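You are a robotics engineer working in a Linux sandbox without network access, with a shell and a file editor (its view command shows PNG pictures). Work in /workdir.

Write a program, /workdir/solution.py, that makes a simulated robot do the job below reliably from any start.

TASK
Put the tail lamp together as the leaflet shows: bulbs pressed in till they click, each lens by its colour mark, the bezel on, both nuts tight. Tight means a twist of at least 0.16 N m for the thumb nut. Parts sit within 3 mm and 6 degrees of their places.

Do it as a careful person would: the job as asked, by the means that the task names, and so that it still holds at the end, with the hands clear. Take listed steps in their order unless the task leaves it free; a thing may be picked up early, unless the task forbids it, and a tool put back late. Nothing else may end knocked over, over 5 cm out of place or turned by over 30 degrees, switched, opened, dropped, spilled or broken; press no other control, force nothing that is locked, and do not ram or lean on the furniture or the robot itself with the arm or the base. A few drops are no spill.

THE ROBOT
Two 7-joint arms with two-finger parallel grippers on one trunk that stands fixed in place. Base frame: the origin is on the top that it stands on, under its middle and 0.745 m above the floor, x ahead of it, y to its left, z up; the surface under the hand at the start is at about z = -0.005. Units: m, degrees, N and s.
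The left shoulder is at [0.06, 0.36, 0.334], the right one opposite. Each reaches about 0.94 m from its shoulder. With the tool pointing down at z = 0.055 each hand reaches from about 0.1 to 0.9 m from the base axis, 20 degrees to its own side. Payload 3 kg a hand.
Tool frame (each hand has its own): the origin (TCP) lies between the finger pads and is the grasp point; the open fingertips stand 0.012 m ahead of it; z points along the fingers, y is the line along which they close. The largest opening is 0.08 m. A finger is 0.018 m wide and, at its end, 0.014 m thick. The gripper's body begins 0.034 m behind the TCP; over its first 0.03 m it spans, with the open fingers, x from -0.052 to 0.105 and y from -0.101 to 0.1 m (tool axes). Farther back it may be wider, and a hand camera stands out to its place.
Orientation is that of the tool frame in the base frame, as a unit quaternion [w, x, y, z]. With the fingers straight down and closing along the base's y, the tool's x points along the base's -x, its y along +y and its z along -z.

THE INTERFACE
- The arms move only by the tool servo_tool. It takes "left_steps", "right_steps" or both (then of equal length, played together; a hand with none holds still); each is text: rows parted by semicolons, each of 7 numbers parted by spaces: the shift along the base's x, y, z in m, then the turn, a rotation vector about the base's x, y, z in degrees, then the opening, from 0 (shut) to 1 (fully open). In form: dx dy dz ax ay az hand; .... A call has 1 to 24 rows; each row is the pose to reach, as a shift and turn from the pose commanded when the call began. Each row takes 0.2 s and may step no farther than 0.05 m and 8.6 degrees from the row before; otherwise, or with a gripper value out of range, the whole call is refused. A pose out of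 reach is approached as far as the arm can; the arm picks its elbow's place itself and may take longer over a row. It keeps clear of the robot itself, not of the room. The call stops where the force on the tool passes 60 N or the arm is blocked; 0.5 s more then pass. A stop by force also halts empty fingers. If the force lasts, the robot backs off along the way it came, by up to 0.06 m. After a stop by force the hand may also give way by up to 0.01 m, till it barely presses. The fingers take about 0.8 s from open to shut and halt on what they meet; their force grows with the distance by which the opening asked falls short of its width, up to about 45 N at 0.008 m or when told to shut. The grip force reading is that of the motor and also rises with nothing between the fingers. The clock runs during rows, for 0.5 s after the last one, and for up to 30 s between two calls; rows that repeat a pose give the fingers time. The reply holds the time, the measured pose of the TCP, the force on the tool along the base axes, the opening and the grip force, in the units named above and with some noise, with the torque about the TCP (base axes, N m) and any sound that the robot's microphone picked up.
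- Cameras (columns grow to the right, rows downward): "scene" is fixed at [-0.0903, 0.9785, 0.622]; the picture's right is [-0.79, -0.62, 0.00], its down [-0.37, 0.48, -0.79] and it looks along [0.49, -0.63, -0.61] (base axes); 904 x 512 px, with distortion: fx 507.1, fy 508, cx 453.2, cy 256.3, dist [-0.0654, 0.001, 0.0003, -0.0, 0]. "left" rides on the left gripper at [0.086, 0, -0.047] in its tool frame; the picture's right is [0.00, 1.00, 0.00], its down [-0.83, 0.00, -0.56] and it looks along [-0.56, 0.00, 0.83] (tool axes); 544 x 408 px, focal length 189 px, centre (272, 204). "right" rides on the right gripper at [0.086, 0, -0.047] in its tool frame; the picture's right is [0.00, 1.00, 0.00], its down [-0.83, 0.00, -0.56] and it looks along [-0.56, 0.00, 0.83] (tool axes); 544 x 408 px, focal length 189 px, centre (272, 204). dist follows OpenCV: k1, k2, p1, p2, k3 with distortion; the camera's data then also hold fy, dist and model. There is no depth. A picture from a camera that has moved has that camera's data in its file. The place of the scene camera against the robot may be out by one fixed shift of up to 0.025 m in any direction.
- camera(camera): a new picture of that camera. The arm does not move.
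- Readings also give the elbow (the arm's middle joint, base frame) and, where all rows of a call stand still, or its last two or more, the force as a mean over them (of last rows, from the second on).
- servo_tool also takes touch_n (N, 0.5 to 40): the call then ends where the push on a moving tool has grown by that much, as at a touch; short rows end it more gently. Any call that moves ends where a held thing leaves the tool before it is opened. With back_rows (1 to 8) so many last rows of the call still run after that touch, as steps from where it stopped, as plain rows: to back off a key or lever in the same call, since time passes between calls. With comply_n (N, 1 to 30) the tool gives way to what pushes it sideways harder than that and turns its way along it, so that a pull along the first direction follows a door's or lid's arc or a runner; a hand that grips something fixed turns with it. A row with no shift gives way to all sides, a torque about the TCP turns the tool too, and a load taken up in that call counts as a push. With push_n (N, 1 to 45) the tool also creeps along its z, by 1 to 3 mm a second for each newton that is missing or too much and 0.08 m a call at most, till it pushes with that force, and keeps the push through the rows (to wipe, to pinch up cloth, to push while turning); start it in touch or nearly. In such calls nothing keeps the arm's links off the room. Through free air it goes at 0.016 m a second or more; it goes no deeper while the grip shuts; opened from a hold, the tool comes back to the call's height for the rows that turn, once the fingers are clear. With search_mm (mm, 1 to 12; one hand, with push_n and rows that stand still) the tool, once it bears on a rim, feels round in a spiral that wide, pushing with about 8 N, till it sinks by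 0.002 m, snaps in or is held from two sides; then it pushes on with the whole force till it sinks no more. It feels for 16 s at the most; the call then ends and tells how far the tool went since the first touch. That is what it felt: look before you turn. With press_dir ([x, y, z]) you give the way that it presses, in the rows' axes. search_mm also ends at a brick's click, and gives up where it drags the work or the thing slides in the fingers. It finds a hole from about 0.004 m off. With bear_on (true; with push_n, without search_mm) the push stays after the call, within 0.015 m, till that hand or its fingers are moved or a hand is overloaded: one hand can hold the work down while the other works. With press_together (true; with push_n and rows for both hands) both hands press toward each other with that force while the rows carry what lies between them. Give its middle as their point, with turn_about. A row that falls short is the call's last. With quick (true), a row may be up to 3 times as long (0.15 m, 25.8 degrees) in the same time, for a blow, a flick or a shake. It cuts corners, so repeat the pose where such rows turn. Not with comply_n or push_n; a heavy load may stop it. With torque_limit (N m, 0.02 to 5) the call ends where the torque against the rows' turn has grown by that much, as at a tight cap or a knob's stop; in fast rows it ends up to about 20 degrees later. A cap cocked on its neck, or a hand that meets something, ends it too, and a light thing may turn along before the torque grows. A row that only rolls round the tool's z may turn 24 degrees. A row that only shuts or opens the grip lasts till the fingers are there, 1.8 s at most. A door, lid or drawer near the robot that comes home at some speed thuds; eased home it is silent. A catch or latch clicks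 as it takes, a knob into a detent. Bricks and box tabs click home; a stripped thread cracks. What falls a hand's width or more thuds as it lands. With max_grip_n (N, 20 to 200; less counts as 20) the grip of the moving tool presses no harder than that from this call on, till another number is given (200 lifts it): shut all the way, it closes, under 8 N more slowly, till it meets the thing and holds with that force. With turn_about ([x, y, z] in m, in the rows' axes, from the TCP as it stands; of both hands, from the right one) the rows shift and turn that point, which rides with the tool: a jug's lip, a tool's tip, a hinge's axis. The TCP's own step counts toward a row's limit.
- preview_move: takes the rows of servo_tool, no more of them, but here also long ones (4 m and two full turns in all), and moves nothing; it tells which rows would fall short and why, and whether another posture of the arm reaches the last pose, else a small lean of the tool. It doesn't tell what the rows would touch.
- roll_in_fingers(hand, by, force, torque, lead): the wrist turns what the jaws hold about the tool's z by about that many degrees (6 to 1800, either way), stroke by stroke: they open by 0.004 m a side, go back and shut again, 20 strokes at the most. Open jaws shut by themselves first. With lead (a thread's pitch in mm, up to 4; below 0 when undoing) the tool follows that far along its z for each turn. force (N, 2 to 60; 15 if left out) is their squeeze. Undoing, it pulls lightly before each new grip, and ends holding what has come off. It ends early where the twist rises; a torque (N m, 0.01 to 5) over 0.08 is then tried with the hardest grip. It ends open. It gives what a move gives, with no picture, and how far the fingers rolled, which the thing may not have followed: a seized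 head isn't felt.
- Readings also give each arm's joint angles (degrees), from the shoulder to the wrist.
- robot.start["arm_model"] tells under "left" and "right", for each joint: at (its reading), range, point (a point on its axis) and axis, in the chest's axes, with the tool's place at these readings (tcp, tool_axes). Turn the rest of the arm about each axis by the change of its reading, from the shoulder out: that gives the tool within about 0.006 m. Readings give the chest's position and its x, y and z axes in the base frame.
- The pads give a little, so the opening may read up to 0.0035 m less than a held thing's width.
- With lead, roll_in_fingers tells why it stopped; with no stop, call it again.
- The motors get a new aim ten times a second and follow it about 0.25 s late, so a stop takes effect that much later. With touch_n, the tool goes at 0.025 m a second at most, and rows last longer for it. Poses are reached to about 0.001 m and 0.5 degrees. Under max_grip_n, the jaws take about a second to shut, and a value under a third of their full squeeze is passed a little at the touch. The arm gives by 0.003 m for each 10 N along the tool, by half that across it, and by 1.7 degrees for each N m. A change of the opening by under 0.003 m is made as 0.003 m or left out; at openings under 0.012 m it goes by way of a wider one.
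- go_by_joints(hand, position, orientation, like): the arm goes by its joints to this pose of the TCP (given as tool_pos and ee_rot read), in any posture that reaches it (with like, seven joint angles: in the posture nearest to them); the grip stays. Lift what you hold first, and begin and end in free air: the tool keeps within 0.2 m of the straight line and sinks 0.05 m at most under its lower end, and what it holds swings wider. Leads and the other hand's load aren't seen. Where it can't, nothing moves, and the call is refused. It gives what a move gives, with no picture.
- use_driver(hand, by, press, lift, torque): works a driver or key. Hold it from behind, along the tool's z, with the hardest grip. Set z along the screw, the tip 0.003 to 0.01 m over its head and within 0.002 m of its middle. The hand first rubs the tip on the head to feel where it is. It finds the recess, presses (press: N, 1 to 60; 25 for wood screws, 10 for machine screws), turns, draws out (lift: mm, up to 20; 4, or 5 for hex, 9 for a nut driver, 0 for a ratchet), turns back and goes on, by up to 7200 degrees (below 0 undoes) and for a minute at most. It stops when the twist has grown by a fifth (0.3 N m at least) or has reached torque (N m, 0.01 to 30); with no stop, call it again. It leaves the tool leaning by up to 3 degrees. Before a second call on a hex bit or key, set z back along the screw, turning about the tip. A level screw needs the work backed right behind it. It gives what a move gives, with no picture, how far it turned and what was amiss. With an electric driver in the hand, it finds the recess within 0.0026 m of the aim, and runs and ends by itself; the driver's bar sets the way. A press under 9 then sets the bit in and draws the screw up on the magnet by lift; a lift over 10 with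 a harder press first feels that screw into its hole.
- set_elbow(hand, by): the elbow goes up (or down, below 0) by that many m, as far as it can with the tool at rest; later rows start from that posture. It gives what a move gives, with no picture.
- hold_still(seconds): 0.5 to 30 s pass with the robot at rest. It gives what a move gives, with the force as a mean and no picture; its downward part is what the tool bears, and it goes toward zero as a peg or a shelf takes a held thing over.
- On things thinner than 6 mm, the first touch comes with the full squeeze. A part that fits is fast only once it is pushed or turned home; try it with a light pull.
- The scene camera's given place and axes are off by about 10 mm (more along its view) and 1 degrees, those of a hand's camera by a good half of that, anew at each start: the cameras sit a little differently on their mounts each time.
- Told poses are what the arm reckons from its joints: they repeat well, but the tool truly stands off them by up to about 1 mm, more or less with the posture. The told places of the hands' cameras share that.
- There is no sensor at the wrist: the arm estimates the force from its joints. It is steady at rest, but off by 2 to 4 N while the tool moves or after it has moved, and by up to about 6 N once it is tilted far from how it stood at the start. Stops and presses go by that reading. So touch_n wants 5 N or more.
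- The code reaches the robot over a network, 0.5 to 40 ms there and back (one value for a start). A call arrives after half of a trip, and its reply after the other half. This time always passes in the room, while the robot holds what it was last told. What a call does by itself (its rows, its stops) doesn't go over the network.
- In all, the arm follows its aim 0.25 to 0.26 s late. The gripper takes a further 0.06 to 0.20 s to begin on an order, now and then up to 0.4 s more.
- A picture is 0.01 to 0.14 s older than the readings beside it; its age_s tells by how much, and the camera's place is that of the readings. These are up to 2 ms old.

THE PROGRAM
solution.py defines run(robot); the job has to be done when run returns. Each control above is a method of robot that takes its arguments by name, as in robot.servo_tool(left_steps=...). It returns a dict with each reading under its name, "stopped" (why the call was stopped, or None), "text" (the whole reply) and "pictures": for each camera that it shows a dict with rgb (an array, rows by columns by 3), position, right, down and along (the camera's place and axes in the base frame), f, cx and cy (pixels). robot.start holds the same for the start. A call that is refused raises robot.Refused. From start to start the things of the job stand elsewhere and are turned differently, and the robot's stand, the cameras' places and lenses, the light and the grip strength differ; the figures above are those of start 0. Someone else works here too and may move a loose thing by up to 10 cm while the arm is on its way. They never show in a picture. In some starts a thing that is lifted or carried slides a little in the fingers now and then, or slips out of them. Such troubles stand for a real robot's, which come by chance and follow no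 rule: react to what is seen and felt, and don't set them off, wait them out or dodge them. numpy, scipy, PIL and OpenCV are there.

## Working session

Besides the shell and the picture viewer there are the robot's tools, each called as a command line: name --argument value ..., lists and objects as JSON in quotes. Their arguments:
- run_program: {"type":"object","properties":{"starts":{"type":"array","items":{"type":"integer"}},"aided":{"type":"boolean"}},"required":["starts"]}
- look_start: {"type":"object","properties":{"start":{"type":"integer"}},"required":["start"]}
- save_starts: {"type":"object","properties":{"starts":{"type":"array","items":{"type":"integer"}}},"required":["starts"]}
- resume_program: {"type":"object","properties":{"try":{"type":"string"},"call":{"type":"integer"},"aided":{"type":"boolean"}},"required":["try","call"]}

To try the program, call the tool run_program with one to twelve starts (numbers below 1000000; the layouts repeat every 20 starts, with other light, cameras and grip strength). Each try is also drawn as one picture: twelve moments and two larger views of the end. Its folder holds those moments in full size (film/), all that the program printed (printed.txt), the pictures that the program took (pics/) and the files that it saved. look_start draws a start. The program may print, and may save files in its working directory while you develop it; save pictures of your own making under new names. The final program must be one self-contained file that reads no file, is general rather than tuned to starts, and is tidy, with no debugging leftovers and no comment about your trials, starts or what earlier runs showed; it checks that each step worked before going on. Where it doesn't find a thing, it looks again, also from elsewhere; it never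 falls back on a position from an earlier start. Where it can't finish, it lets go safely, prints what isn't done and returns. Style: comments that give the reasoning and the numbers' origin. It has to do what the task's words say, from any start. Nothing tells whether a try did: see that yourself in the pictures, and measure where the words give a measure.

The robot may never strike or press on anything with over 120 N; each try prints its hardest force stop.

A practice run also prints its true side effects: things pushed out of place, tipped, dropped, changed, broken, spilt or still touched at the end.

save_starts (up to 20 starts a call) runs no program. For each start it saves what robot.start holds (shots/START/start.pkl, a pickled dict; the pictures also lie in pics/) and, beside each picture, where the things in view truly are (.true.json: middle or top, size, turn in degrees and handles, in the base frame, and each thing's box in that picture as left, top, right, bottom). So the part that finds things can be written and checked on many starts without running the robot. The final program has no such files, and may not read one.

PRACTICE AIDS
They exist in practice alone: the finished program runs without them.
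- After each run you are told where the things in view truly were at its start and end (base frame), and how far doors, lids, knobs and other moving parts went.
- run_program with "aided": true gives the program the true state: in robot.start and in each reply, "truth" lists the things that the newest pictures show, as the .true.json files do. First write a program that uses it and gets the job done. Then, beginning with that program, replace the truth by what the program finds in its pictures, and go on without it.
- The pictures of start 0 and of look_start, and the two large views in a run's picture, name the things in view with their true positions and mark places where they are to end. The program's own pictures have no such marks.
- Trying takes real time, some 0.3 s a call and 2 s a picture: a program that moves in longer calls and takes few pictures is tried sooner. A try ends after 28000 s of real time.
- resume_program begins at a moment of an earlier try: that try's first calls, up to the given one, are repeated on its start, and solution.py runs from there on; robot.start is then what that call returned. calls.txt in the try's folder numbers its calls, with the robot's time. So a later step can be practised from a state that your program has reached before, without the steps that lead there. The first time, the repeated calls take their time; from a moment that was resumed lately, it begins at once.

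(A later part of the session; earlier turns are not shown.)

```bash
cd /workdir && wc -l src/*.py && cat dev/build.sh && cat src/a_head.py src/b_parts.py
```

```text
  117 src/a_head.py
  139 src/b_parts.py
  156 src/c_view.py
   73 src/d_calib.py
   95 src/e_find.py
  210 src/f_arm.py
  176 src/g_bench.py
  396 src/h_job.py
 1362 total
#!/bin/bash
# dev build: sources + hooks
cd /workdir; cat src/*.py dev/hook.py $@ > solution.py; python -m pyflakes solution.py 2>/dev/null; python -c "import ast;ast.parse(open('solution.py').read())"
"""Assemble the tail lamp: bulbs, lenses, bezel, thumb nuts, in the leaflet's order.

Everything is located with the hand cameras, which are calibrated first. The left
hand fits the parts; the right one holds a part that lay on its side while the left
takes it anew from the top. Lengths are in m, angles in degrees, in the base frame.
"""
import copy
import itertools
from dataclasses import dataclass, field, replace

import cv2
import numpy as np
from scipy import ndimage
from scipy.optimize import least_squares
from scipy.spatial import Delaunay, cKDTree
from scipy.spatial.transform import Rotation

X, Y, UP = np.eye(3)


class Setback(Exception):
    """A step did not work out; its caller may try again."""


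# ---------------------------------------------------------------- geometry

def turn(axis, degrees):
    return Rotation.from_rotvec(np.multiply(axis, degrees), degrees=True).as_matrix()


def unit(v):
    return v / np.maximum(np.linalg.norm(v, axis=-1, keepdims=True), 1e-12)


def heading(v):
    return np.degrees(np.arctan2(v[1], v[0]))


def wrap(degrees):
    return (degrees + 180) % 360 - 180


def angle_between(a, b):
    return np.degrees(np.arccos(np.clip(unit(a) @ unit(b), -1, 1)))


def flat_distance(a, b):
    return np.linalg.norm(np.asarray(a)[..., :2] - np.asarray(b)[..., :2], axis=-1)


class Pose:
    """A frame: origin p and axes R (columns). Calling it maps local points out."""

    def __init__(self, p=(0, 0, 0), R=np.eye(3)):
        self.p, self.R = np.array(p, float), np.array(R, float)

    def __call__(self, points):
        return np.asarray(points) @ self.R.T + self.p

    def __mul__(self, other):
        return Pose(self(other.p), self.R @ other.R)

    def inverse(self):
        return Pose(-self.p @ self.R, self.R.T)

    def local(self, points):
        return (np.asarray(points) - self.p) @ self.R

    def shifted(self, by):
        return Pose(self.p + by, self.R)

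    def at_height(self, z):
        return Pose([*self.p[:2], z], self.R)

    def moved(self, twist):
        """Shifted by twist[:3] and turned about its origin by twist[3:] (degrees)."""
        return Pose(self.p + twist[:3], turn(twist[3:], 1) @ self.R)

    def turned(self, degrees):
        return Pose(self.p, turn(UP, degrees) @ self.R)

    def twist_to(self, other):
        return np.r_[other.p - self.p, Rotation.from_matrix(other.R @ self.R.T).as_rotvec(degrees=True)]

    @property
    def axis(self):
        return self.R[:, 2]


def pointing_down(p, yaw, pitch=0):
    """A tool pose whose camera faces along the heading yaw; pitch tips its view downward."""
    return Pose(p, turn(UP, yaw) @ turn(Y, 180 + pitch))


def circle(radius, z, x=0.0, count=48):
    a = np.arange(count) * 2 * np.pi / count
    return np.c_[x + radius * np.cos(a), radius * np.sin(a), np.full(count, z)]


def circle_edge(radius, z, x=0.0, count=32):
    """An edge is an array of rows: a point on it and its direction there."""
    points = circle(radius, z, x, count)
    return np.c_[points, unit(np.roll(points, -1, 0) - np.roll(points, 1, 0))]


def line_edge(a, b, count):
    a, b = np.array(a, float), np.array(b, float)
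    share = (np.arange(count)[:, None] + 1) / (count + 1)
    return np.c_[a + share * (b - a), np.tile(unit(b - a), (count, 1))]


def frame_edge(half_x, half_y, z):
    """The sides of a level rectangle, with a point at each corner and about every 5 mm."""
    corners = np.array([[1, 1, 1], [-1, 1, 1], [-1, -1, 1], [1, -1, 1]]) * [half_x, half_y, z]
    points = np.vstack([np.linspace(a, b, int(np.linalg.norm(b - a) / 0.005), endpoint=False)
                        for a, b in zip(corners, np.roll(corners, -1, 0))])
    return np.c_[points, unit(np.roll(points, -1, 0) - points)]

# ---------------------------------------------------------------- the hand's shape (tool frame)

# A finger's tip and its slanting shank, generously, with y counted from the pad's face.
FINGER = [np.array([[x, y, z] for x in (-0.011, 0.011) for y, z in outline]) for outline in (
    [(-0.0015, 0.014), (0.016, 0.014), (-0.0015, -0.009), (0.016, -0.009)],
    [(0.006, -0.005), (0.017, -0.004), (0.013, -0.036), (0.029, -0.026), (0.029, -0.036)])]
PALM_EDGE = np.array([0.03, 0, -0.032])
HAND_RADIUS = 0.115  # of palm and camera round the tool's axis


def clearance(tool, opening, points):
    """The least distance of these points from the hand, taken as boxes: fingertips, shanks, palm, camera."""
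    boxes = np.array([[-10, 10, 15, 12], [-11, 11, 27, -8], [-33, 33, 101, -34], [-52, 105, 30, -34]]) / 1000
    boxes[:2, 2] += opening / 2
    back, front, side, bottom = boxes.T[..., None]
    x, y, z = tool.local(points).T
    beyond = np.array([np.maximum(back - x, x - front), abs(y) - side, z - bottom])
    return np.min(np.linalg.norm(np.maximum(beyond, 0), axis=0) + np.minimum(beyond.max(0), 0))


# The edges that the camera sees of the open hand's dark pads, eight points on each.
PAD_EDGES = np.vstack([line_edge(*np.multiply(ends, [1, side, 1]) / 1000, 8) for side in (-1, 1) for ends in (
    [(9.44, 41, 8.93), (9.44, 48.84, 8.93)], [(9.44, 48.84, 5), (9.44, 48.84, -4)],
    [(8.4, 48.84, -5.03), (-8.4, 48.84, -5.03)], [(-9.44, 48.84, -5.03), (-9.44, 41, -5.03)],
    [(-9.44, 40.44, -4), (-9.44, 40.44, 1)])])


# ---------------------------------------------------------------- the things' shapes, measured in close-ups

def turned(*profile, x=0.0):
    """A convex solid of revolution from pairs of radius and height in mm."""
    return np.vstack([circle(radius / 1000, z / 1000, x) for radius, z in profile])


def block(half_x, half_y, bottom, top):
    return np.vstack([frame_edge(half_x, half_y, z)[:, :3] for z in (bottom, top)])


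def paleness(rgb):
    """In ratios, so that a white part stands out from the tray in the shade too."""
    return np.log(rgb.min(-1) + 15)


def blueness(rgb):
    return np.clip(4 * np.log((rgb[..., 2] + 10) / (rgb[..., 1] + 10)), -1, 1)


def paperiness(rgb):
    return np.clip(2.5 - 15 * np.ptp(rgb, axis=-1) / (rgb.max(-1) + 20), 0, 1) * np.clip(rgb.min(-1) / 60 - 1, 0, 1)


def hue_between(low, high):
    """Makes a measure of how strongly a colour has a hue in this range, where red is 0 and yellow 60."""
    def likeness(rgb):
        red, green, blue = np.moveaxis(rgb, -1, 0)
        hue = np.degrees(np.arctan2(np.sqrt(3) * (green - blue), 2 * red - green - blue))
        return np.clip(np.minimum(hue - low, high - hue) / 6 + 0.5, 0, 1) * np.ptp(rgb, axis=-1) / (rgb.max(-1) + 20)
    return likeness


@dataclass(eq=False)
class Kind:
    """A kind of thing. Its z axis is up when it is mounted."""
    name: str
    likeness: object     # tells its colour from the ground's
    inside: np.ndarray   # seen from above: points that have that colour,
    outside: np.ndarray  # and points beside them that have not
    rests: list          # the ways it can lie: the tilt of its axis, its origin's height over the ground
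    pieces: list         # convex solids, of which the later may hide the earlier
    edges: np.ndarray = field(default_factory=lambda: np.zeros((0, 6)))  # further edges on its faces
    width: float = 0.0   # between the pads
    hold: float = 0.0    # the TCP's height over its origin: the fingertips stay off what it stands on
    yaws: tuple = (0,)   # the turns in which to look for it

    @property
    def is_round(self):
        return len(self.yaws) == 1

    @property
    def outline(self):
        """What to fit on the table: a bulb's base mirrors the tray or is hidden, so it is left out."""
        return replace(self, pieces=self.pieces[1:]) if self is BULB else self

    @property
    def solids(self):
        """The room that it takes. Beads along its face stand for a shape that has no convex pieces."""
        return self.pieces or [turned((4, -8), (4, 0))[::6] + point for point in self.inside]


SOCKETS, STUDS = (-0.056, 0.0, 0.056), (-0.108, 0.108)  # along the body and the bezel
MARKS = np.array([[x, -0.0395, 0.0085] for x in SOCKETS])
TRAY_FLOOR = 0.004
BULB_BASE = 0.0148  # its diameter

BULB = Kind("bulb", paleness, turned((1, 0), (5, 0), (9, 0)), turned((17, 0)), [(78, 0.0125), (0, 0.0285)],
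            [turned((7.4, -28), (7.4, -11.8)),
             turned((7.4, -11.8), (11.6, -6.2), (12.4, -3.2), (12.4, 3.9), (10.2, 8.1), (4.3, 12.2))], width=0.0245, hold=0.004)
LENSES = [Kind(f"{colour} lens", likeness, turned((3, 8), (11, 8), (18, 8)), turned((31, 8)),
               [(0, 0.024), (95, 0.0238), (180, 0.024)],
               [turned((26.1, -24), (26.1, -22)), turned((23, -22), (23, 10.2), (19.1, 18.4), (9.7, 23.5))], width=0.046, hold=0.005)
          for colour, likeness in (("white", paleness), ("red", hue_between(-25, 13)), ("orange", hue_between(14, 48)))]
NUT = Kind("thumb nut", hue_between(29, 75), turned((5.5, 8), (8, 8)), turned((16, 8)),
           [(0, 0.009), (90, 0.0112), (180, 0.009)], [turned((7, -9), (7, -3)), turned((11.1, -3), (11.1, 9))],
           circle_edge(0.0029, 0.009, count=10), width=0.0226, hold=0.0075)

BEZEL_RIM = np.vstack([circle_edge(0.0295, 0.004, x) for x in SOCKETS])
BEZEL_ENDS = np.vstack([circle_edge(0.011, 0.004, x, 16) for x in STUDS])
BEZEL = Kind("bezel", paleness,
             np.vstack([turned((26.5, 4), x=x) for x in SOCKETS]
                       + [circle(0.007, 0.004, share * x, 14) for x in STUDS for share in (0.84, 0.89, 1)]),
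             np.vstack([turned((19, 4), (34, 4), x=x) for x in SOCKETS] + [turned((16, 4), x=x) for x in STUDS]),
             [(0, 0.011), (0, 0.004)], [],
             np.vstack([BEZEL_RIM[abs(BEZEL_RIM[:, 1]) > 0.013], BEZEL_ENDS[abs(BEZEL_ENDS[:, 0]) > 0.107]]
                       + [circle_edge(0.0235, 0.004, x) for x in SOCKETS]
                       + [circle_edge(0.0035, 0.004, x, 12) for x in STUDS]
                       + [line_edge((x, y, 0.004), (0.8 * x, y, 0.004), 6) for x in STUDS for y in (-0.011, 0.011)]),
             width=0.0585, hold=0.006, yaws=range(-90, 90, 3))
BODY = Kind("lamp body", blueness,  # its flange, which no part covers
            np.vstack([np.linspace([-0.122, y, 0.008], [0.122, y, 0.008]) for y in (-0.043, -0.038, 0.038, 0.043)]),
            frame_edge(0.137, 0.057, 0.008)[:, :3], [(0, 0)],
            [block(0.1278, 0.0478, 0.002, 0.008), block(0.121, 0.0305, 0.01, 0.0157)]
            + [turned((18.6, 23.5), x=x) for x in SOCKETS]
            + [turned((8.2, 19.3), x=x) for x in STUDS] + [turned((2.8, 19), (2.8, 37.4), x=x) for x in STUDS],
            np.vstack([circle_edge(radius, z, x, 20) for x in SOCKETS for radius, z in ((0.0077, 0.028), (0.0165, 0.0232))]
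                      + [line_edge(mark + (x, -0.005, 0), mark + (x, 0.005, 0), 8) for mark in MARKS for x in (-0.0142, 0.0142)]),
            width=0.0625, hold=0.0215, yaws=range(-90, 90, 3))
# An A3 sheet that leans back along its x axis; the origin is the middle of its foot.
LEAFLET = Kind("leaflet", paperiness, np.linspace([0.008, -0.205, 0], [0.008, 0.205, 0], 60),
               np.vstack([np.linspace([-0.008, -0.21, 0], [-0.008, 0.21, 0], 60)]
                         + [np.linspace([0.005, side * 0.218, 0], [0.005, side * 0.24, 0], 10) for side in (-1, 1)]),
               [(0, 0)], [np.vstack([np.linspace([0, y, 0.003], [0.14, y, 0.265], 25) for y in np.linspace(-0.21, 0.21, 29)])],
               yaws=range(-40, 40, 2))
# The trays' rims and the rings for the bulbs matter only because a finger could land on them.
TRAYS = [Kind("tray", lambda rgb: 1.0 - is_mat(rgb), frame_edge(x - 0.006, y - 0.006, 0.01)[:, :3],
              frame_edge(x + 0.006, y + 0.006, 0.01)[:, :3], [(0, 0)], [block(x, y, 0.004, 0.014)],
              frame_edge(x - 0.004, y - 0.004, 0.014), yaws=range(-90, 90, 3)) for x, y in ((0.145, 0.135), (0.14, 0.085))]
RING = Kind("ring", paleness, turned((9.8, 0)), turned((15, 0), (4, 0)), [(0, 0.01)],
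            [turned((11.8, 0))], circle_edge(0.008, 0, count=12))
```

```bash
cd /workdir && cat src/f_arm.py
```

```text
# ---------------------------------------------------------------- the arms

FULL_GAP = 0.08
COLUMN = np.array([0.06, 0.36, 0])  # the foot of the left arm
# From the arm model: nearer to its column than this, an arm that points down runs out
# of elbow and has to fold its wrist over. That in turn limits how high it can hover.
FOLD_RADIUS = 0.32
HOVER_BY_RADIUS = [0.16, 0.19, 0.22, FOLD_RADIUS], [0.07, 0.09, 0.105, 0.115]


class Arm:
    """One arm with its gripper and camera. Both arms share the newest readings."""

    def __init__(self, robot, side, readings):
        self.robot, self.side, self.readings = robot, side, readings
        self.sign = 1 if side == "left" else -1
        self.column = COLUMN * [1, self.sign, 1]
        # Rows count from the commanded pose, so that one is tracked beside the measured one.
        self.aim, self.opening = self.pose, FULL_GAP
        self.correction, self.cast = Pose(), 1
        self.sounds = ""

    def read(self, name):
        return np.array(self.readings[f"{self.side}_{name}"])

    @property
    def pose(self):
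        return Pose(self.read("tool_pos"), Rotation.from_quat(np.roll(self.read("ee_rot"), -1)).as_matrix())

    @property
    def gap(self):
        return float(self.read("finger_gap"))

    @property
    def fold(self):
        """The way (-1, 0 or 1) the wrist is folded: the forearm rolled over and the wrist bent backward."""
        roll, bend = self.read("joint angles")[4:6]
        return int(np.sign(roll)) if abs(roll) > 90 and bend < 20 else 0

    @property
    def is_holding(self):
        return self.opening == 0 and self.gap > 0.004

    def order(self, control, **arguments):
        try:
            reply = getattr(self.robot, control)(**arguments)
        except self.robot.Refused as refusal:
            raise Setback(f"{control} was refused: {refusal}") from None
        self.readings.update(reply)
        self.sounds += str(reply.get("heard") or "")
        return reply

    def look(self):
        self.order("hold_still", seconds=0.5)  # the arm settles, and the picture is older than the readings
        picture = self.robot.camera(camera=self.side)["pictures"][self.side]
        return View(picture, self.pose, self.gap, self.correction, self.cast)

    def slide(self, goal, step=0.03, spin=8, rest=0, **options):
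        """Go straight toward goal, by at most step and spin a row; tell whether nothing stopped it."""
        while True:
            twist = self.aim.twist_to(goal)
            count = np.ceil(max(1, np.linalg.norm(twist[:3]) / step, np.linalg.norm(twist[3:]) / spin))
            shares = np.minimum(np.arange(1, count + rest + 1) / count, 1)[:24]
            rows = [" ".join(f"{v:.5f}" for v in (*share * twist, self.opening / FULL_GAP)) for share in shares]
            reply = self.order("servo_tool", **{f"{self.side}_steps": ";".join(rows)}, **options)
            if reply["stopped"] or "out of reach" in reply["text"] or "push_n" in options:
                self.aim = self.pose
                return False
            self.aim = self.aim.moved(shares[-1] * twist)
            if shares[-1] == 1:
                return True

    def reach(self, goal, **options):
        if not self.slide(goal, **options):
            raise Setback(f"the {self.side} hand was held up on its way")

    def grip(self, opening, force=200):
        self.opening = min(opening, FULL_GAP)
        self.slide(self.aim, max_grip_n=force)

    def take_over(self, other, width):
        """Close on what the other hand holds, which lets go only once this one feels the right width."""
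        opening = self.opening
        self.grip(0, 28)
        if abs(self.gap - width) > 0.004:
            self.grip(opening)
            raise Setback(f"the {self.side} hand missed what the other holds")
        other.grip(other.gap + 0.012)

    def lower(self, z, force=6):
        """Go straight down toward the height z; tell whether the hand or its load touched something."""
        goal = self.aim.at_height(z)
        touched = not self.slide(goal, step=0.003, touch_n=force)
        if touched:
            self.aim = goal.at_height(self.pose.p[2])
        return touched

    def bearings(self, pose):
        """Distance and heading of a pose from the column, and the tool's yaw against that heading."""
        azimuth = heading(pose.p - self.column)
        return flat_distance(pose.p, self.column), azimuth, wrap(heading(pose.R[:, 1]) - 90 - azimuth)

    def wrist_turn(self, pose, fold):
        """About how far the last joint is from the middle of its range (-45, give or take 164)."""
        return wrap(self.sign * self.bearings(pose)[2] - 160 * fold + 45)

    def fold_for(self, pose):
        """The way (-1, 0 or 1) to fold the wrist for a pose that points down; the present one if it will do."""
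        radius = self.bearings(pose)[0]
        if radius > FOLD_RADIUS + (0.025 if self.fold else -0.008):
            return 0
        return min((1, -1), key=lambda fold: abs(self.wrist_turn(pose, fold)) * (fold != self.fold or
                                                                               abs(self.wrist_turn(pose, fold)) > 120))

    def strain(self, pose):
        return abs(self.wrist_turn(pose, self.fold_for(pose)))

    def can_reach(self, pose):
        """Whether a pose that points down is in reach."""
        radius, _, yaw = self.bearings(pose)
        # Near the column the camera has to be on the far side.
        least_yaw = np.interp(radius, [0.14, 0.16, 0.19, 0.21, 0.215], [181, 160, 140, 100, 0])
        return radius < 0.78 and abs(yaw) >= least_yaw and self.strain(pose) < 156 - 15 * abs(self.fold_for(pose))

    def posture_for(self, pose, fold):
        """Joint angles that are right at the gates, and elsewhere good enough to pick among the solutions."""
        azimuth, last = self.bearings(pose)[1], self.wrist_turn(pose, fold) - 45
        middle = [9, 53 * fold, 150, 162 * fold, -26] if fold else [-9, 0, 168, 0, 21]
        return [-self.sign * azimuth - 48 * fold, *middle, last]

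    def pose_in(self, posture):
        """Where the arm model has the tool at these joint angles."""
        model = self.robot.start["arm_model"][self.side]
        pose = Pose(model["tcp"], np.transpose(model["tool_axes"]))
        for point, axis, angle in reversed(list(zip(model["point"], model["axis"], posture - model["at"]))):
            pose = Pose(point, turn(axis, angle)) * Pose(point).inverse() * pose
        return pose.shifted(self.robot.start["chest position"])

    def swing(self, goal, posture=None):
        """Go by the joints."""
        posture = self.posture_for(goal, self.fold) if posture is None else posture
        orientation = np.roll(Rotation.from_matrix(goal.R).as_quat(), 1)
        reply = self.order("go_by_joints", hand=self.side, position=goal.p.tolist(),
                           orientation=orientation.tolist(), like=[float(angle) for angle in posture])
        self.aim = self.pose if reply["stopped"] else goal
        if reply["stopped"]:
            raise Setback(f"the {self.side} arm was stopped on its way")

    def hover(self, pose):
        """The pose, raised if need be so that the hand and its load clear all parts."""
        return pose.at_height(max(pose.p[2], np.interp(self.bearings(pose)[0], *HOVER_BY_RADIUS)))

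    def gate(self, azimuth, yaw, fold):
        """A pose on a ring round the column, where the hand is free to turn any way."""
        place = [0.265, 0, 0.12] if fold else [0.335, 0, 0.125]
        return pointing_down(self.column + turn(UP, azimuth) @ place, azimuth + yaw)

    def rise(self):
        goal = self.hover(self.aim)
        if goal.p[2] > self.aim.p[2] + 0.002:
            self.slide(goal, step=0.02)
        # A push leaves the commanded pose deeper than the tool stood; in free air the two agree again.
        if np.linalg.norm(self.pose.p - self.aim.p) > 0.0015:
            self.aim = self.pose
            self.slide(goal)

    def withdraw(self):
        self.rise()
        if self.aim.p[2] < 0.15:
            self.slide(self.gate(*self.bearings(self.aim)[1:], self.fold))

    def refold(self, fold):
        """Change the wrist's fold, by way of none. That swings the hand out, so it is done far from the leaflet."""
        self.withdraw()
        if fold != self.fold:
            self.swing(self.gate(60 * self.sign, self.bearings(self.aim)[2], self.fold))
            for stage in (0, fold) if fold and self.fold else (fold,):
                goal = self.posture_for(self.gate(60 * self.sign, self.sign * (160 * stage - 45), stage), stage)
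                # The hand tips by 20 degrees on the way, which with a load is allowed only bit by bit.
                for posture in np.linspace(self.read("joint angles"), goal, 8)[1:]:
                    self.swing(self.pose_in(posture), posture)

    def travel(self, goal):
        """Hover over a pose that points down. Long ways go by the joints, since long rows let the elbow wander."""
        twist, fold = self.aim.twist_to(goal), self.fold_for(goal)
        wrist_turns = self.wrist_turn(self.aim, fold) - self.wrist_turn(goal, fold)
        if np.linalg.norm(twist[:2]) > 0.12 or fold != self.fold or abs(wrist_turns) > 60:
            self.refold(fold)
            self.swing(self.gate(*self.bearings(goal)[1:], fold))
        self.rise()
        self.reach(self.hover(goal))

    def let_go(self):
        self.grip(self.gap + 0.01)
        self.rise()

    def set_down(self, pose):
        """Lower what the hand holds toward a pose until it touches, and leave it there."""
        self.travel(pose)
        self.lower(pose.p[2])
        self.let_go()

    def park(self):
        goal = pointing_down(self.column + turn(UP, 40 * self.sign) @ [0.4, 0, 0.32], 40 * self.sign)
        if np.linalg.norm(goal.p - self.aim.p) > 0.01:
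            self.refold(0)
            self.swing(goal)
```

```bash
cd /workdir && cat src/g_bench.py
```

```text
# ---------------------------------------------------------------- what is known of the table

# How many there are of each part; the large come first, so that no detail of theirs is taken for a small one.
PARTS = {**dict.fromkeys(LENSES, 1), BEZEL: 1, NUT: 2, BULB: 3}
CREDIBLE = 0.42  # the least share of a shape that pictures have to bear out; clutter gives up to about 0.4


@dataclass(eq=False)
class Thing:
    kind: Kind
    pose: Pose

    def carried_by(self, frame):
        return Thing(self.kind, frame * self.pose)

    @property
    def points(self):
        return self.pose(np.vstack(self.kind.solids + [self.kind.edges[:, :3]]))

    @property
    def top(self):
        return self.points[:, 2].max()

    @property
    def tilt(self):
        return angle_between(self.pose.axis, UP)


class Bench:
    """The table's height and the things on it, as last seen."""

    def __init__(self, table):
        self.table = table
        self.leaflet = self.body = None
        self.views, self.lens_order, self.trays, self.rings, self.loose = [], [], [], [], []
        self.mounted = []  # their poses count from the body

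    def update(self, views, held=None):
        """Find everything anew in views of the whole table."""
        self.leaflet = self.best_match(LEAFLET, views)
        # The leaflet shows pictures of all the parts, which must not be taken for them.
        self.views = [view.without([self.leaflet]) for view in views]
        self.trays = [self.best_match(kind, self.views) for kind in TRAYS]
        self.find_body()
        self.loose = []
        for kind, count in PARTS.items():
            missing = count - sum(thing.kind is kind for thing in (*self.mounted, held) if thing)
            self.loose += self.sightings(kind)[:missing] if missing else []
        # A standing bulb hides its ring.
        self.rings = self.sightings(RING) + [Thing(RING, thing.pose.at_height(self.trays[0].top))
                                             for thing in self.loose if thing.kind is BULB and thing.tilt < 45]

    def best_match(self, kind, views):
        fits = []
        for place, yaw, score in likely_places(kind, views, self.table, 3):
            pose = Pose([*place, self.table], turn(UP, yaw))
            pose, support = fit(kind, pose, best_views(views, pose.p), play(0.004, 0.0005, 0.1, 2))
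            fits.append((pose, score * support))
        if not fits:
            raise Setback(f"the {kind.name} is not to be seen")
        return Thing(kind, max(fits, key=lambda found: found[1])[0])

    def ground(self, place):
        on_tray = any((abs(tray.pose.local([*place[:2], 0])) < tray.kind.inside.max(0))[:2].all() for tray in self.trays)
        return self.table + TRAY_FLOOR * on_tray

    def lamp(self, pose=None):
        """The body and the parts on it."""
        return [thing.carried_by(pose or self.body) for thing in (Thing(BODY, Pose()), *self.mounted)]

    def obstacles(self, but=None):
        things = [self.leaflet, *self.trays, *self.rings, *self.loose, *([] if but and but.kind is BODY else self.lamp())]
        return np.vstack([thing.points for thing in things if thing is not but])

    def fit_body(self, pose, views):
        for slack in (1, 0.3):
            bare = [view.without(self.lamp(pose)[1:]) for view in best_views(views, pose.p) or views]
            pose, support = fit(BODY, pose, bare, play(0.003, 0.001, 0.2, 1.5) * slack)
        return pose, support

    def mark_colours(self, pose):
        """For each colour mark, how much it is like each lens. From behind, the body's ridge hides the marks."""
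        marks = []
        for mark in pose(MARKS):
            colours = [sample(view.rgb, view.project(mark + circle(0.002, 0))).mean(0)
                       for view in best_views(self.views, mark, 6) if pose.local(view.camera.p)[1] < 0.5 * view.camera.p[2]]
            marks.append(np.median(colours, 0) if colours else np.zeros(3))
        return np.transpose([kind.likeness(np.array(marks)) for kind in LENSES])

    def find_body(self):
        """Its shape is the same from both ends; the colour marks, along one side, tell which is which."""
        fits = [self.fit_body(Pose([*place, self.table], turn(UP, yaw)), self.views)
                for place, yaw, _ in likely_places(BODY, self.views, self.table, 3)]
        pose, support = max(fits, key=lambda found: found[1], default=(None, 0))
        if support < CREDIBLE:
            raise Setback("the lamp body is not to be seen")
        ways = pose, pose * Pose(R=turn(UP, 180))
        if self.body:
            self.body = max(ways, key=lambda way: way.R[:, 0] @ self.body.R[:, 0])
            return
        readings = [(np.trace(colours[:, order]), way, [LENSES[i] for i in order])
                    for way, colours in zip(ways, map(self.mark_colours, ways))
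                    for order in itertools.permutations(range(3))]
        print('marks', np.round([r[0] for r in readings], 2), 'support', round(support, 2))  # dbg
        _, self.body, self.lens_order = max(readings, key=lambda reading: reading[0])

    def follow_body(self, view):
        pose, support = self.fit_body(self.body, [view])
        print('  body', round(support, 2), (self.body.twist_to(pose) * [1e3, 1e3, 1e3, 1, 1, 1]).round(1))  # dbg
        if support < CREDIBLE:
            raise Setback("the lamp body is not where it was")
        self.body = pose

    def sightings(self, kind):
        """Things of this kind in the views, the surest first, apart from where something else is known to be."""
        taken = np.vstack([self.body(np.outer(SOCKETS + STUDS, X))] + [
            thing.pose(thing.kind.inside) for thing in self.loose + self.lamp()[1:]])
        found = [pose_at(kind, place, yaw, self.views, self.ground(place))
                 for place, yaw, _ in likely_places(kind, self.views, self.table, 16 if kind.width < 0.03 else 6)
                 if flat_distance(taken, place).min() > 0.01 and flat_distance(COLUMN, place) > 0.14]
        found.sort(key=lambda sighting: -sighting[1])
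        print('  sight', kind.name, [(round(float(s), 2), p.p.round(4).tolist(), round(angle_between(p.axis, UP))) for p, s in found if s > 0.3])  # dbg
        return [Thing(kind, pose) for pose, score in found if score > CREDIBLE]

    def follow(self, thing, view):
        """Place a loose thing anew. One view does not tell its height, so that is kept."""
        pose, support = fit(thing.kind.outline, thing.pose, [view], play(0.004, 0.0002, 0.2, 2))
        print('  follow', round(support, 2), (thing.pose.twist_to(pose)[:3] * 1e3).round(1))  # dbg
        if support < CREDIBLE:
            raise Setback(f"the {thing.kind.name} is not where it was")
        thing.pose = with_base_found(pose, [view], 12) if thing.kind is BULB and thing.tilt > 45 else pose

    def near_seat(self, seat, views):
        """The part that the views show on its seat or within a few mm of it, if any."""
        part = seat.carried_by(self.body)
        taller = [thing for thing in self.lamp()[1:] if thing.top > part.top - 0.001]
        views = [view.without(taller) for view in best_views(views, part.pose.p)]
        # With its height kept, a part that sits too high shows in a single view as shifted.
        pose, score = refit(part.kind, part.pose, views, play(0.002, 0.003 if len(views) > 1 else 0.0003, 1, 1))
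        print('  filled', round(score, 2), round(stands_out(part.kind, pose, views), 2), ((self.body.local(pose.p) - seat.pose.p) * 1e3).round(1), round(angle_between(pose.axis, UP), 1))  # dbg
        truth(part)  # dbg
        return Thing(part.kind, pose) if score > CREDIBLE else None

    def sits_on(self, part, seat, high=0.003):
        """Whether a part was seen, and within the task's 3 mm and 6 degrees of its place."""
        if not part:
            return False
        off = self.body.local(part.pose.p) - seat.pose.p
        return np.hypot(*off[:2]) < 0.003 and off[2] < high and part.tilt < 6

    def open_spot(self, column):
        """A place on or between the trays, well away from all things and in easy reach from this column."""
        spots = MAP[::5, ::5].reshape(-1, 2)
        spots = spots[Delaunay(np.vstack([tray.points[:, :2] for tray in self.trays])).find_simplex(spots) >= 0]
        spots = np.c_[spots, np.full(len(spots), self.table)]
        spots = spots[(self.leaflet.pose.local(spots)[:, 0] < -HAND_RADIUS) & (flat_distance(spots, column) > FOLD_RADIUS)]
        room = cKDTree(self.obstacles()[:, :2]).query(spots[:, :2])[0]
        print('  spot', room.max())  # dbg
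        return spots[np.argmax(np.minimum(room, 0.06) - 0.02 * flat_distance(spots, column))]

    def roomy_place(self):
        """The nearest pose of the body at which the hand clears the column and the leaflet at all seats."""
        others = np.vstack([thing.points for thing in (self.leaflet, *self.trays, *self.loose)])
        twists = np.mgrid[-12:13, -12:13, 0:1, 0:1, 0:1, -15:16].reshape(6, -1).T * [0.01, 0.01, 0, 0, 0, 5]
        for twist in twists[np.argsort(np.linalg.norm(twists * [1, 1, 0, 0, 0, 0.0016], axis=1))]:
            seats = self.body.moved(twist)(np.outer(SOCKETS + STUDS, X))
            # The column is 0.11 in radius; at the palm's height the leaflet has leant back by 0.03 at least.
            room = min(flat_distance(seats, COLUMN).min() - 0.11, 0.03 - self.leaflet.pose.local(seats)[:, 0].max())
            if room < HAND_RADIUS + 0.005 * twist.any():
                continue
            way = [self.body.moved(share * twist) for share in (0.3, 0.6, 1) if twist.any()]
            if not any((abs(pose.local(others)) < [0.133, 0.053, 0.05]).all(1).any() for pose in way):  # 5 mm all round
                return self.body.moved(twist)
        raise Setback("there is no room to work on the lamp body")
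```

```bash
cd /workdir && sed -n 1,330p src/h_job.py
```

```text
# ---------------------------------------------------------------- the job

# Where the left hand looks from: azimuth and radius round its column, yaw and pitch.
STATIONS = [(60, 0.38, 0, 25), (25, 0.38, 0, 25), (-10, 0.35, 0, 30), (-45, 0.38, 0, 25), (-62, 0.58, 0, 25), (-50, 0.35, 80, 0)]
# For each part: the height of its origin when it is mounted, how far above that it is clear of the lamp,
# and how far above it may stand once it has found its seat, before it is pressed or screwed home.
SEATS = {BULB: (0.044, 0.02, 0.005), **dict.fromkeys(LENSES, (0.04, 0.047, 0.004)),
         BEZEL: (0.023, 0.05, 0.003), NUT: (0.036, 0.018, 0.008)}
THREAD_PITCH = 0.001  # M6
TIGHT = 0.25          # the task's 0.16 N m and the noise of the arm's estimate
TRIES = 8             # for each part


def seat_of(kind, x=0.0):
    return Thing(kind, Pose([x, 0, SEATS[kind][0]]))


@dataclass
class Grasp:
    pose: Pose
    width: float
    cost: float = 0.0        # how much worse than the ideal it is, as a loss of clearance
    makeshift: bool = False  # good only for moving the thing into the open
    opening: float = 0.0
    merit: float = 0.0


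def grasps_for(thing):
    """The ways to take a thing from above."""
    kind, top = thing.kind, thing.pose.p + thing.kind.hold * UP
    if not kind.is_round:
        return [Grasp(pointing_down(top, heading(thing.pose.R[:, 0]) + yaw), kind.width) for yaw in (0, 180)]
    if not 45 < thing.tilt < 135:
        return [Grasp(pointing_down(top, yaw), kind.width) for yaw in range(0, 360, 10)]
    # The other hand gets at a lying bulb's base only where that points away from the camera. Between
    # a ring and the rim any grasp has to do: with the fingertips above those, or from end to end.
    foot = heading(-thing.pose.axis)
    along = turn(UP, foot) @ X
    return ([Grasp(pointing_down(top - back * along, foot + skew), kind.width, abs(skew) / 8000 + back / 3)
             for skew in range(-20, 21, 5) for back in (0, 0.002, 0.004)]
            + [Grasp(pointing_down(top + up * UP, foot + way + skew), kind.width, 0.005 + abs(skew) / 4e4 + up / 6, True)
               for way in (0, 180) for skew in range(-40, 41, 10) for up in (0, 0.0065)]
            + [Grasp(pointing_down(top + 0.008 * along, foot + way), 0.04, 0.005, True) for way in (-90, 90)])


class Fitter:
    def __init__(self, robot):
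        readings = dict(robot.start)
        self.left, self.right = Arm(robot, "left", readings), Arm(robot, "right", readings)
        self.bench = None
        self.held = None    # the part in the left hand; its pose counts from the tool
        self.source = None  # the tool's pose where that was picked up

    # ---- looking round

    def tour(self, offset):
        """Views of the whole table; the offset moves the stations on by so many degrees."""
        arm = self.left
        arm.refold(0)
        views = []
        for azimuth, radius, yaw, pitch in STATIONS:
            arm.swing(pointing_down(arm.column + turn(UP, azimuth + offset) @ [radius, 0, 0.24], azimuth + yaw, pitch))
            views.append(arm.look().without([self.held.carried_by(arm.pose)] if self.held else []))
        return views

    def survey(self, offset):
        """Look the table over. The first time, the same views calibrate the camera."""
        self.right.park()
        views = self.tour(offset)
        if not self.bench:
            cast = colour_cast(views)
            for view in views:
                view.rgb /= cast
            correction, table = calibrate(views)
            for view in views:
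                view.correct(correction)
            self.left.cast, self.left.correction, self.bench = cast, correction, Bench(table)
        self.bench.update(views, self.held)

    # ---- picking up and putting down

    def plan_grasp(self, thing):
        """The grasp that leaves the hand most room, up to the 5 mm that cover the errors of sight and arm."""
        arm, obstacles = self.left, self.bench.obstacles(but=thing)
        obstacles = obstacles[np.argsort(flat_distance(obstacles, thing.pose.p))[:3000]]
        options = []
        for grasp, spare in itertools.product(grasps_for(thing), (0.016, 0.007)):
            if arm.can_reach(grasp.pose):
                room = min(clearance(grasp.pose, grasp.width + spare, obstacles), 0.005)
                merit = room + 5 * min(room - 0.001, 0) + spare / 10 - grasp.cost - arm.strain(grasp.pose) / 2e5
                options.append(replace(grasp, opening=grasp.width + spare, merit=merit))
        if not options:
            raise Setback(f"the {thing.kind.name} is out of reach")
        return max(options, key=lambda option: option.merit)

    def take_hold(self, thing):
        """Close the left hand on a thing, looking twice on the way down: someone may move it."""
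        arm, name = self.left, thing.kind.name
        grasp = self.plan_grasp(thing)
        arm.grip(grasp.opening)
        arm.travel(grasp.pose)
        self.bench.follow(thing, arm.look())
        grasp = self.plan_grasp(thing)
        print('  grasp', round(grasp.merit * 1e3, 1), round(grasp.cost * 1e3, 1), grasp.makeshift, np.round(arm.bearings(grasp.pose), 3))  # dbg
        arm.travel(grasp.pose)
        arm.grip(grasp.opening)
        if arm.lower(thing.top + 0.02):
            raise Setback(f"something is in the way to the {name}")
        before = thing.pose.p
        self.bench.follow(thing, arm.look())
        truth(thing)  # dbg
        goal = grasp.pose.shifted(thing.pose.p - before)
        arm.reach(goal.at_height(arm.aim.p[2]))
        if arm.lower(goal.p[2]) and arm.pose.p[2] > goal.p[2] + 0.002:
            raise Setback(f"the fingers met something beside the {name}")
        arm.grip(0, 30)
        if abs(arm.gap - grasp.width) > 0.004:
            arm.grip(grasp.opening)
            raise Setback(f"the fingers missed the {name}")
        return grasp

    def handiest(self, kind):
        things = [thing for thing in self.bench.loose if thing.kind is kind]
        if not things:
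            raise Setback(f"no {kind.name} is to be seen")
        return max(things, key=lambda thing: self.plan_grasp(thing).merit)

    def fetch(self, thing):
        """Get a part into the left hand."""
        arm, grasp = self.left, self.take_hold(thing)
        self.bench.loose = [other for other in self.bench.loose if other is not thing]
        self.held, self.source = thing.carried_by(arm.pose.inverse()), arm.aim
        self.held.pose.p[1] = 0  # the jaws centre it
        arm.rise()
        self.feel_grip()
        if grasp.makeshift:
            # Lay it so that the wrist is as far from its limits now as at the proper grasp.
            spot, skew = self.bench.open_spot(COLUMN), wrap(heading(thing.pose.axis) - heading(arm.aim.R[:, 0]))
            self.put_down(pointing_down(spot, heading(spot - COLUMN) - 45 - skew / 2))
            raise Setback(f"the {thing.kind.name} had to be moved into the open")

    def put_down(self, pose):
        self.left.set_down(pose.at_height(self.bench.table))
        self.held = None

    def feel_grip(self):
        if self.left.gap < self.held.kind.width / 2:
            name, self.held = self.held.kind.name, None
            raise Setback(f"the {name} has slipped out of the fingers")

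    def see_grip(self):
        """See how the part sits in the fingers, since it may slide; return the view with the part masked."""
        view = self.left.look()
        self.feel_grip()
        part = self.held.carried_by(view.tool)
        pose, support = fit(part.kind, part.pose, [view], play(0.001, 0.002, 6 if part.kind is BULB else 0.5, 1))
        self.held.pose = view.tool.inverse() * pose
        print('  held', round(support, 2), (self.held.pose.p * 1e3).round(1), np.degrees(self.held.pose.axis[:2]).round(1))  # dbg
        truth(Thing(part.kind, pose))  # dbg
        return view.without([self.held.carried_by(view.tool)])

    def stand_up(self):
        """The right hand holds a lying bulb's base like a vice, while the left swings round the ball to its top."""
        left, right = self.left, self.right
        # Midway between the arms, and high enough for an upright palm. A lying bulb's base dips by 12 degrees.
        ball, down = np.array([0.36, 0.05, 0.24]), turn(X, 12) @ -Y
        left.refold(0)
        left.swing(pointing_down(ball, -90))
        # The jaws may or may not have squared a bulb that they took askew.
        skew = -(left.aim * self.held.pose).axis[0] / 2
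        vice = Pose(ball + 0.027 * down + 0.022 * skew * X, np.c_[-X, np.cross(down, X), -down])
        right.grip(0.032)
        right.swing(vice.shifted(0.06 * down), posture=[26, 21, -5, 153, 113, 101, -84])
        try:
            self.see_grip()
            left.reach(left.aim.shifted(ball - left.aim(self.held.pose.p)))
            right.reach(vice, step=0.005, touch_n=8)
            right.take_over(left, BULB_BASE)
            self.held = None
            left.reach(pointing_down(ball - BULB.hold * down, -90, -78) * Pose(R=turn(X, -np.degrees(skew))))
            left.take_over(right, BULB.width)
            self.held = Thing(BULB, Pose(BULB.hold * UP, turn(Y, 180)))
        finally:
            right.slide(vice.shifted(0.06 * down), step=0.01)
        right.park()
        left.swing(left.gate(-45, -45, 0).at_height(0.18))

    def make_room(self):
        """Lift the bare body to a better place, if it lies too near the column or the leaflet to work on."""
        arm, bench = self.left, self.bench
        goal = bench.roomy_place()
        if np.allclose(bench.body.twist_to(goal), 0):
            return
        print('  move body', bench.body.twist_to(goal))  # dbg
        body = Thing(BODY, bench.body)
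        self.take_hold(body)
        try:
            arm.reach(arm.aim.shifted(0.01 * UP), step=0.004)
            arm.reach(goal * body.pose.inverse() * arm.aim, step=0.008, spin=4)
        finally:
            arm.slide(arm.aim.at_height(bench.table + BODY.hold), step=0.003)
            arm.let_go()
        bench.body = goal
        bench.follow_body(arm.look())

    # ---- mounting

    def tool_over(self, seat):
        """The tool's pose that has the held part, or else its own middle, on the seat.

        The jaws close across the body, where they miss the neighbours; of the two ways the easier is taken.
        """
        place = self.bench.body * seat.pose
        lengthwise = heading(place.R[:, 0])
        tool = min((pointing_down(place.p, lengthwise + yaw) for yaw in (0, 180)), key=self.left.strain)
        if not self.held:
            return tool.shifted(seat.kind.hold * UP)
        part = tool * self.held.pose
        skew = 0 if seat.kind.is_round else wrap(2 * (lengthwise - heading(part.R[:, 0]))) / 2
        tool = tool.moved(np.r_[0, 0, 0, np.degrees(np.cross(part.axis, UP)) + skew * UP])
        return tool.shifted(place.p - tool(self.held.pose.p))

    def line_up(self, seat):
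        """Bring the part over its seat. Both are in the same picture, so the camera's errors mostly cancel."""
        arm = self.left
        arm.travel(self.tool_over(seat))
        for _ in range(2):
            self.bench.follow_body(self.see_grip())
            truth(Thing(BODY, self.bench.body))  # dbg
            goal = self.tool_over(seat)
            if self.held.tilt < 165:  # leaning more, the palm would meet the neighbours
                self.put_down(self.source)
                raise Setback(f"the {seat.kind.name} sat askew in the fingers")
            arm.reach(goal.shifted(SEATS[seat.kind][1] * UP), step=0.01)
        return goal

    def insert(self, seat):
        """Lower the held part into its seat. If it stops high, press a little; then feel round for the hole."""
        arm, goal = self.left, self.line_up(seat)
        deep_enough = goal.p[2] + SEATS[seat.kind][2]
        arm.sounds = ""
        for force in (6, 12, None, 12):
            if force:
                arm.lower(goal.p[2] - 0.004, force)
            else:
                arm.slide(arm.aim, rest=7, push_n=10, search_mm=4)
            print('  short', force or 'search', round((arm.pose.p[2] - goal.p[2]) * 1e3, 1), 'off', (goal.local(arm.pose.p)[:2] * 1e3).round(1))  # dbg
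            self.feel_grip()
            if arm.pose.p[2] < deep_enough:
                return
        raise Setback(f"the {seat.kind.name} did not find its seat")

    def press_home(self, seat):
        """Press on the bulb's top with the shut fingers, which can't cant it as a grip can, till it clicks."""
        arm = self.left
        arm.travel(self.tool_over(seat))
        arm.grip(0)
        if not arm.lower(seat.carried_by(self.bench.body).top + 0.005):
            raise Setback("there is no bulb in the socket")
        for _ in range(9):
            if "snap" in arm.sounds or "click" in arm.sounds:
                print('  click at', arm.read("wrist_force")[2])  # dbg
                arm.rise()
                arm.grip(FULL_GAP / 2)
                return
            # The arm gives 0.3 mm a newton, so a step adds 7 N; a push fit takes 42 N at the most.
            if arm.read("wrist_force")[2] < 49:
                arm.slide(arm.aim.shifted(-0.002 * UP), step=0.001)
        raise Setback("the bulb did not click")

    def screw_down(self, seat):
        """Turn the nut in strokes, following the thread, until it is tight.

        Over a long stroke the torque reading can drift by as much as the limit, so after
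        a stop the nut has to resist three short twists as well, each with a fresh grip.
        """
        arm, opening = self.left, NUT.width + 0.008
        if self.held:  # the thread has to catch before the fingers let go
            arm.slide(arm.aim.turned(-STROKE), torque_limit=TIGHT)
            self.held = None
        else:
            arm.grip(opening)
            arm.travel(self.tool_over(seat))
            self.bench.follow_body(arm.look())
            arm.travel(self.tool_over(seat))
            arm.lower(self.tool_over(seat).p[2] + 0.002)
        lowest, stops = self.tool_over(seat), 0
        middle = Pose(arm.pose.p, lowest.R)
        arm.grip(opening)
        for _ in range(50):  # 23 long strokes make the 6 mm of thread
            half, spin = (5, 4) if stops else (STROKE, 8)
            arm.reach(middle.turned(half))
            arm.grip(0, 35)  # harder, the jolt at the stop turns the whole lamp
            if arm.gap < NUT.width / 2:
                break
            middle = middle.at_height(max(middle.p[2] - THREAD_PITCH * half / 180, lowest.p[2]))
            stops = 0 if arm.slide(middle.turned(-half), spin=spin, torque_limit=TIGHT) else stops + 1
            print('  stops', stops)  # dbg
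            arm.grip(opening)
            if stops == 4:
                return
        arm.grip(opening)
        raise Setback("the nut did not come tight")

    def mount(self, seat, afresh):
        """Fit one part. After a setback it may be on its seat already, or caught on that seat's rim."""
        arm, bench = self.left, self.bench
        print('==', seat.kind.name)  # dbg
        part = None if afresh or self.held else bench.near_seat(seat, bench.views)
        if not self.held and not bench.sits_on(part, seat, SEATS[seat.kind][2]):
            if not bench.mounted and not part:
                self.make_room()
            self.fetch(part or self.handiest(seat.kind))
        if self.held:
            if self.held.tilt < 135:
                self.stand_up()
            self.insert(seat)
        if seat.kind is NUT:
            self.screw_down(seat)
        if self.held:
            arm.let_go()
            self.held = None
        if seat.kind is BULB:
            self.press_home(seat)
        self.inspect(seat)
        bench.mounted.append(seat)

    def inspect(self, seat):
```

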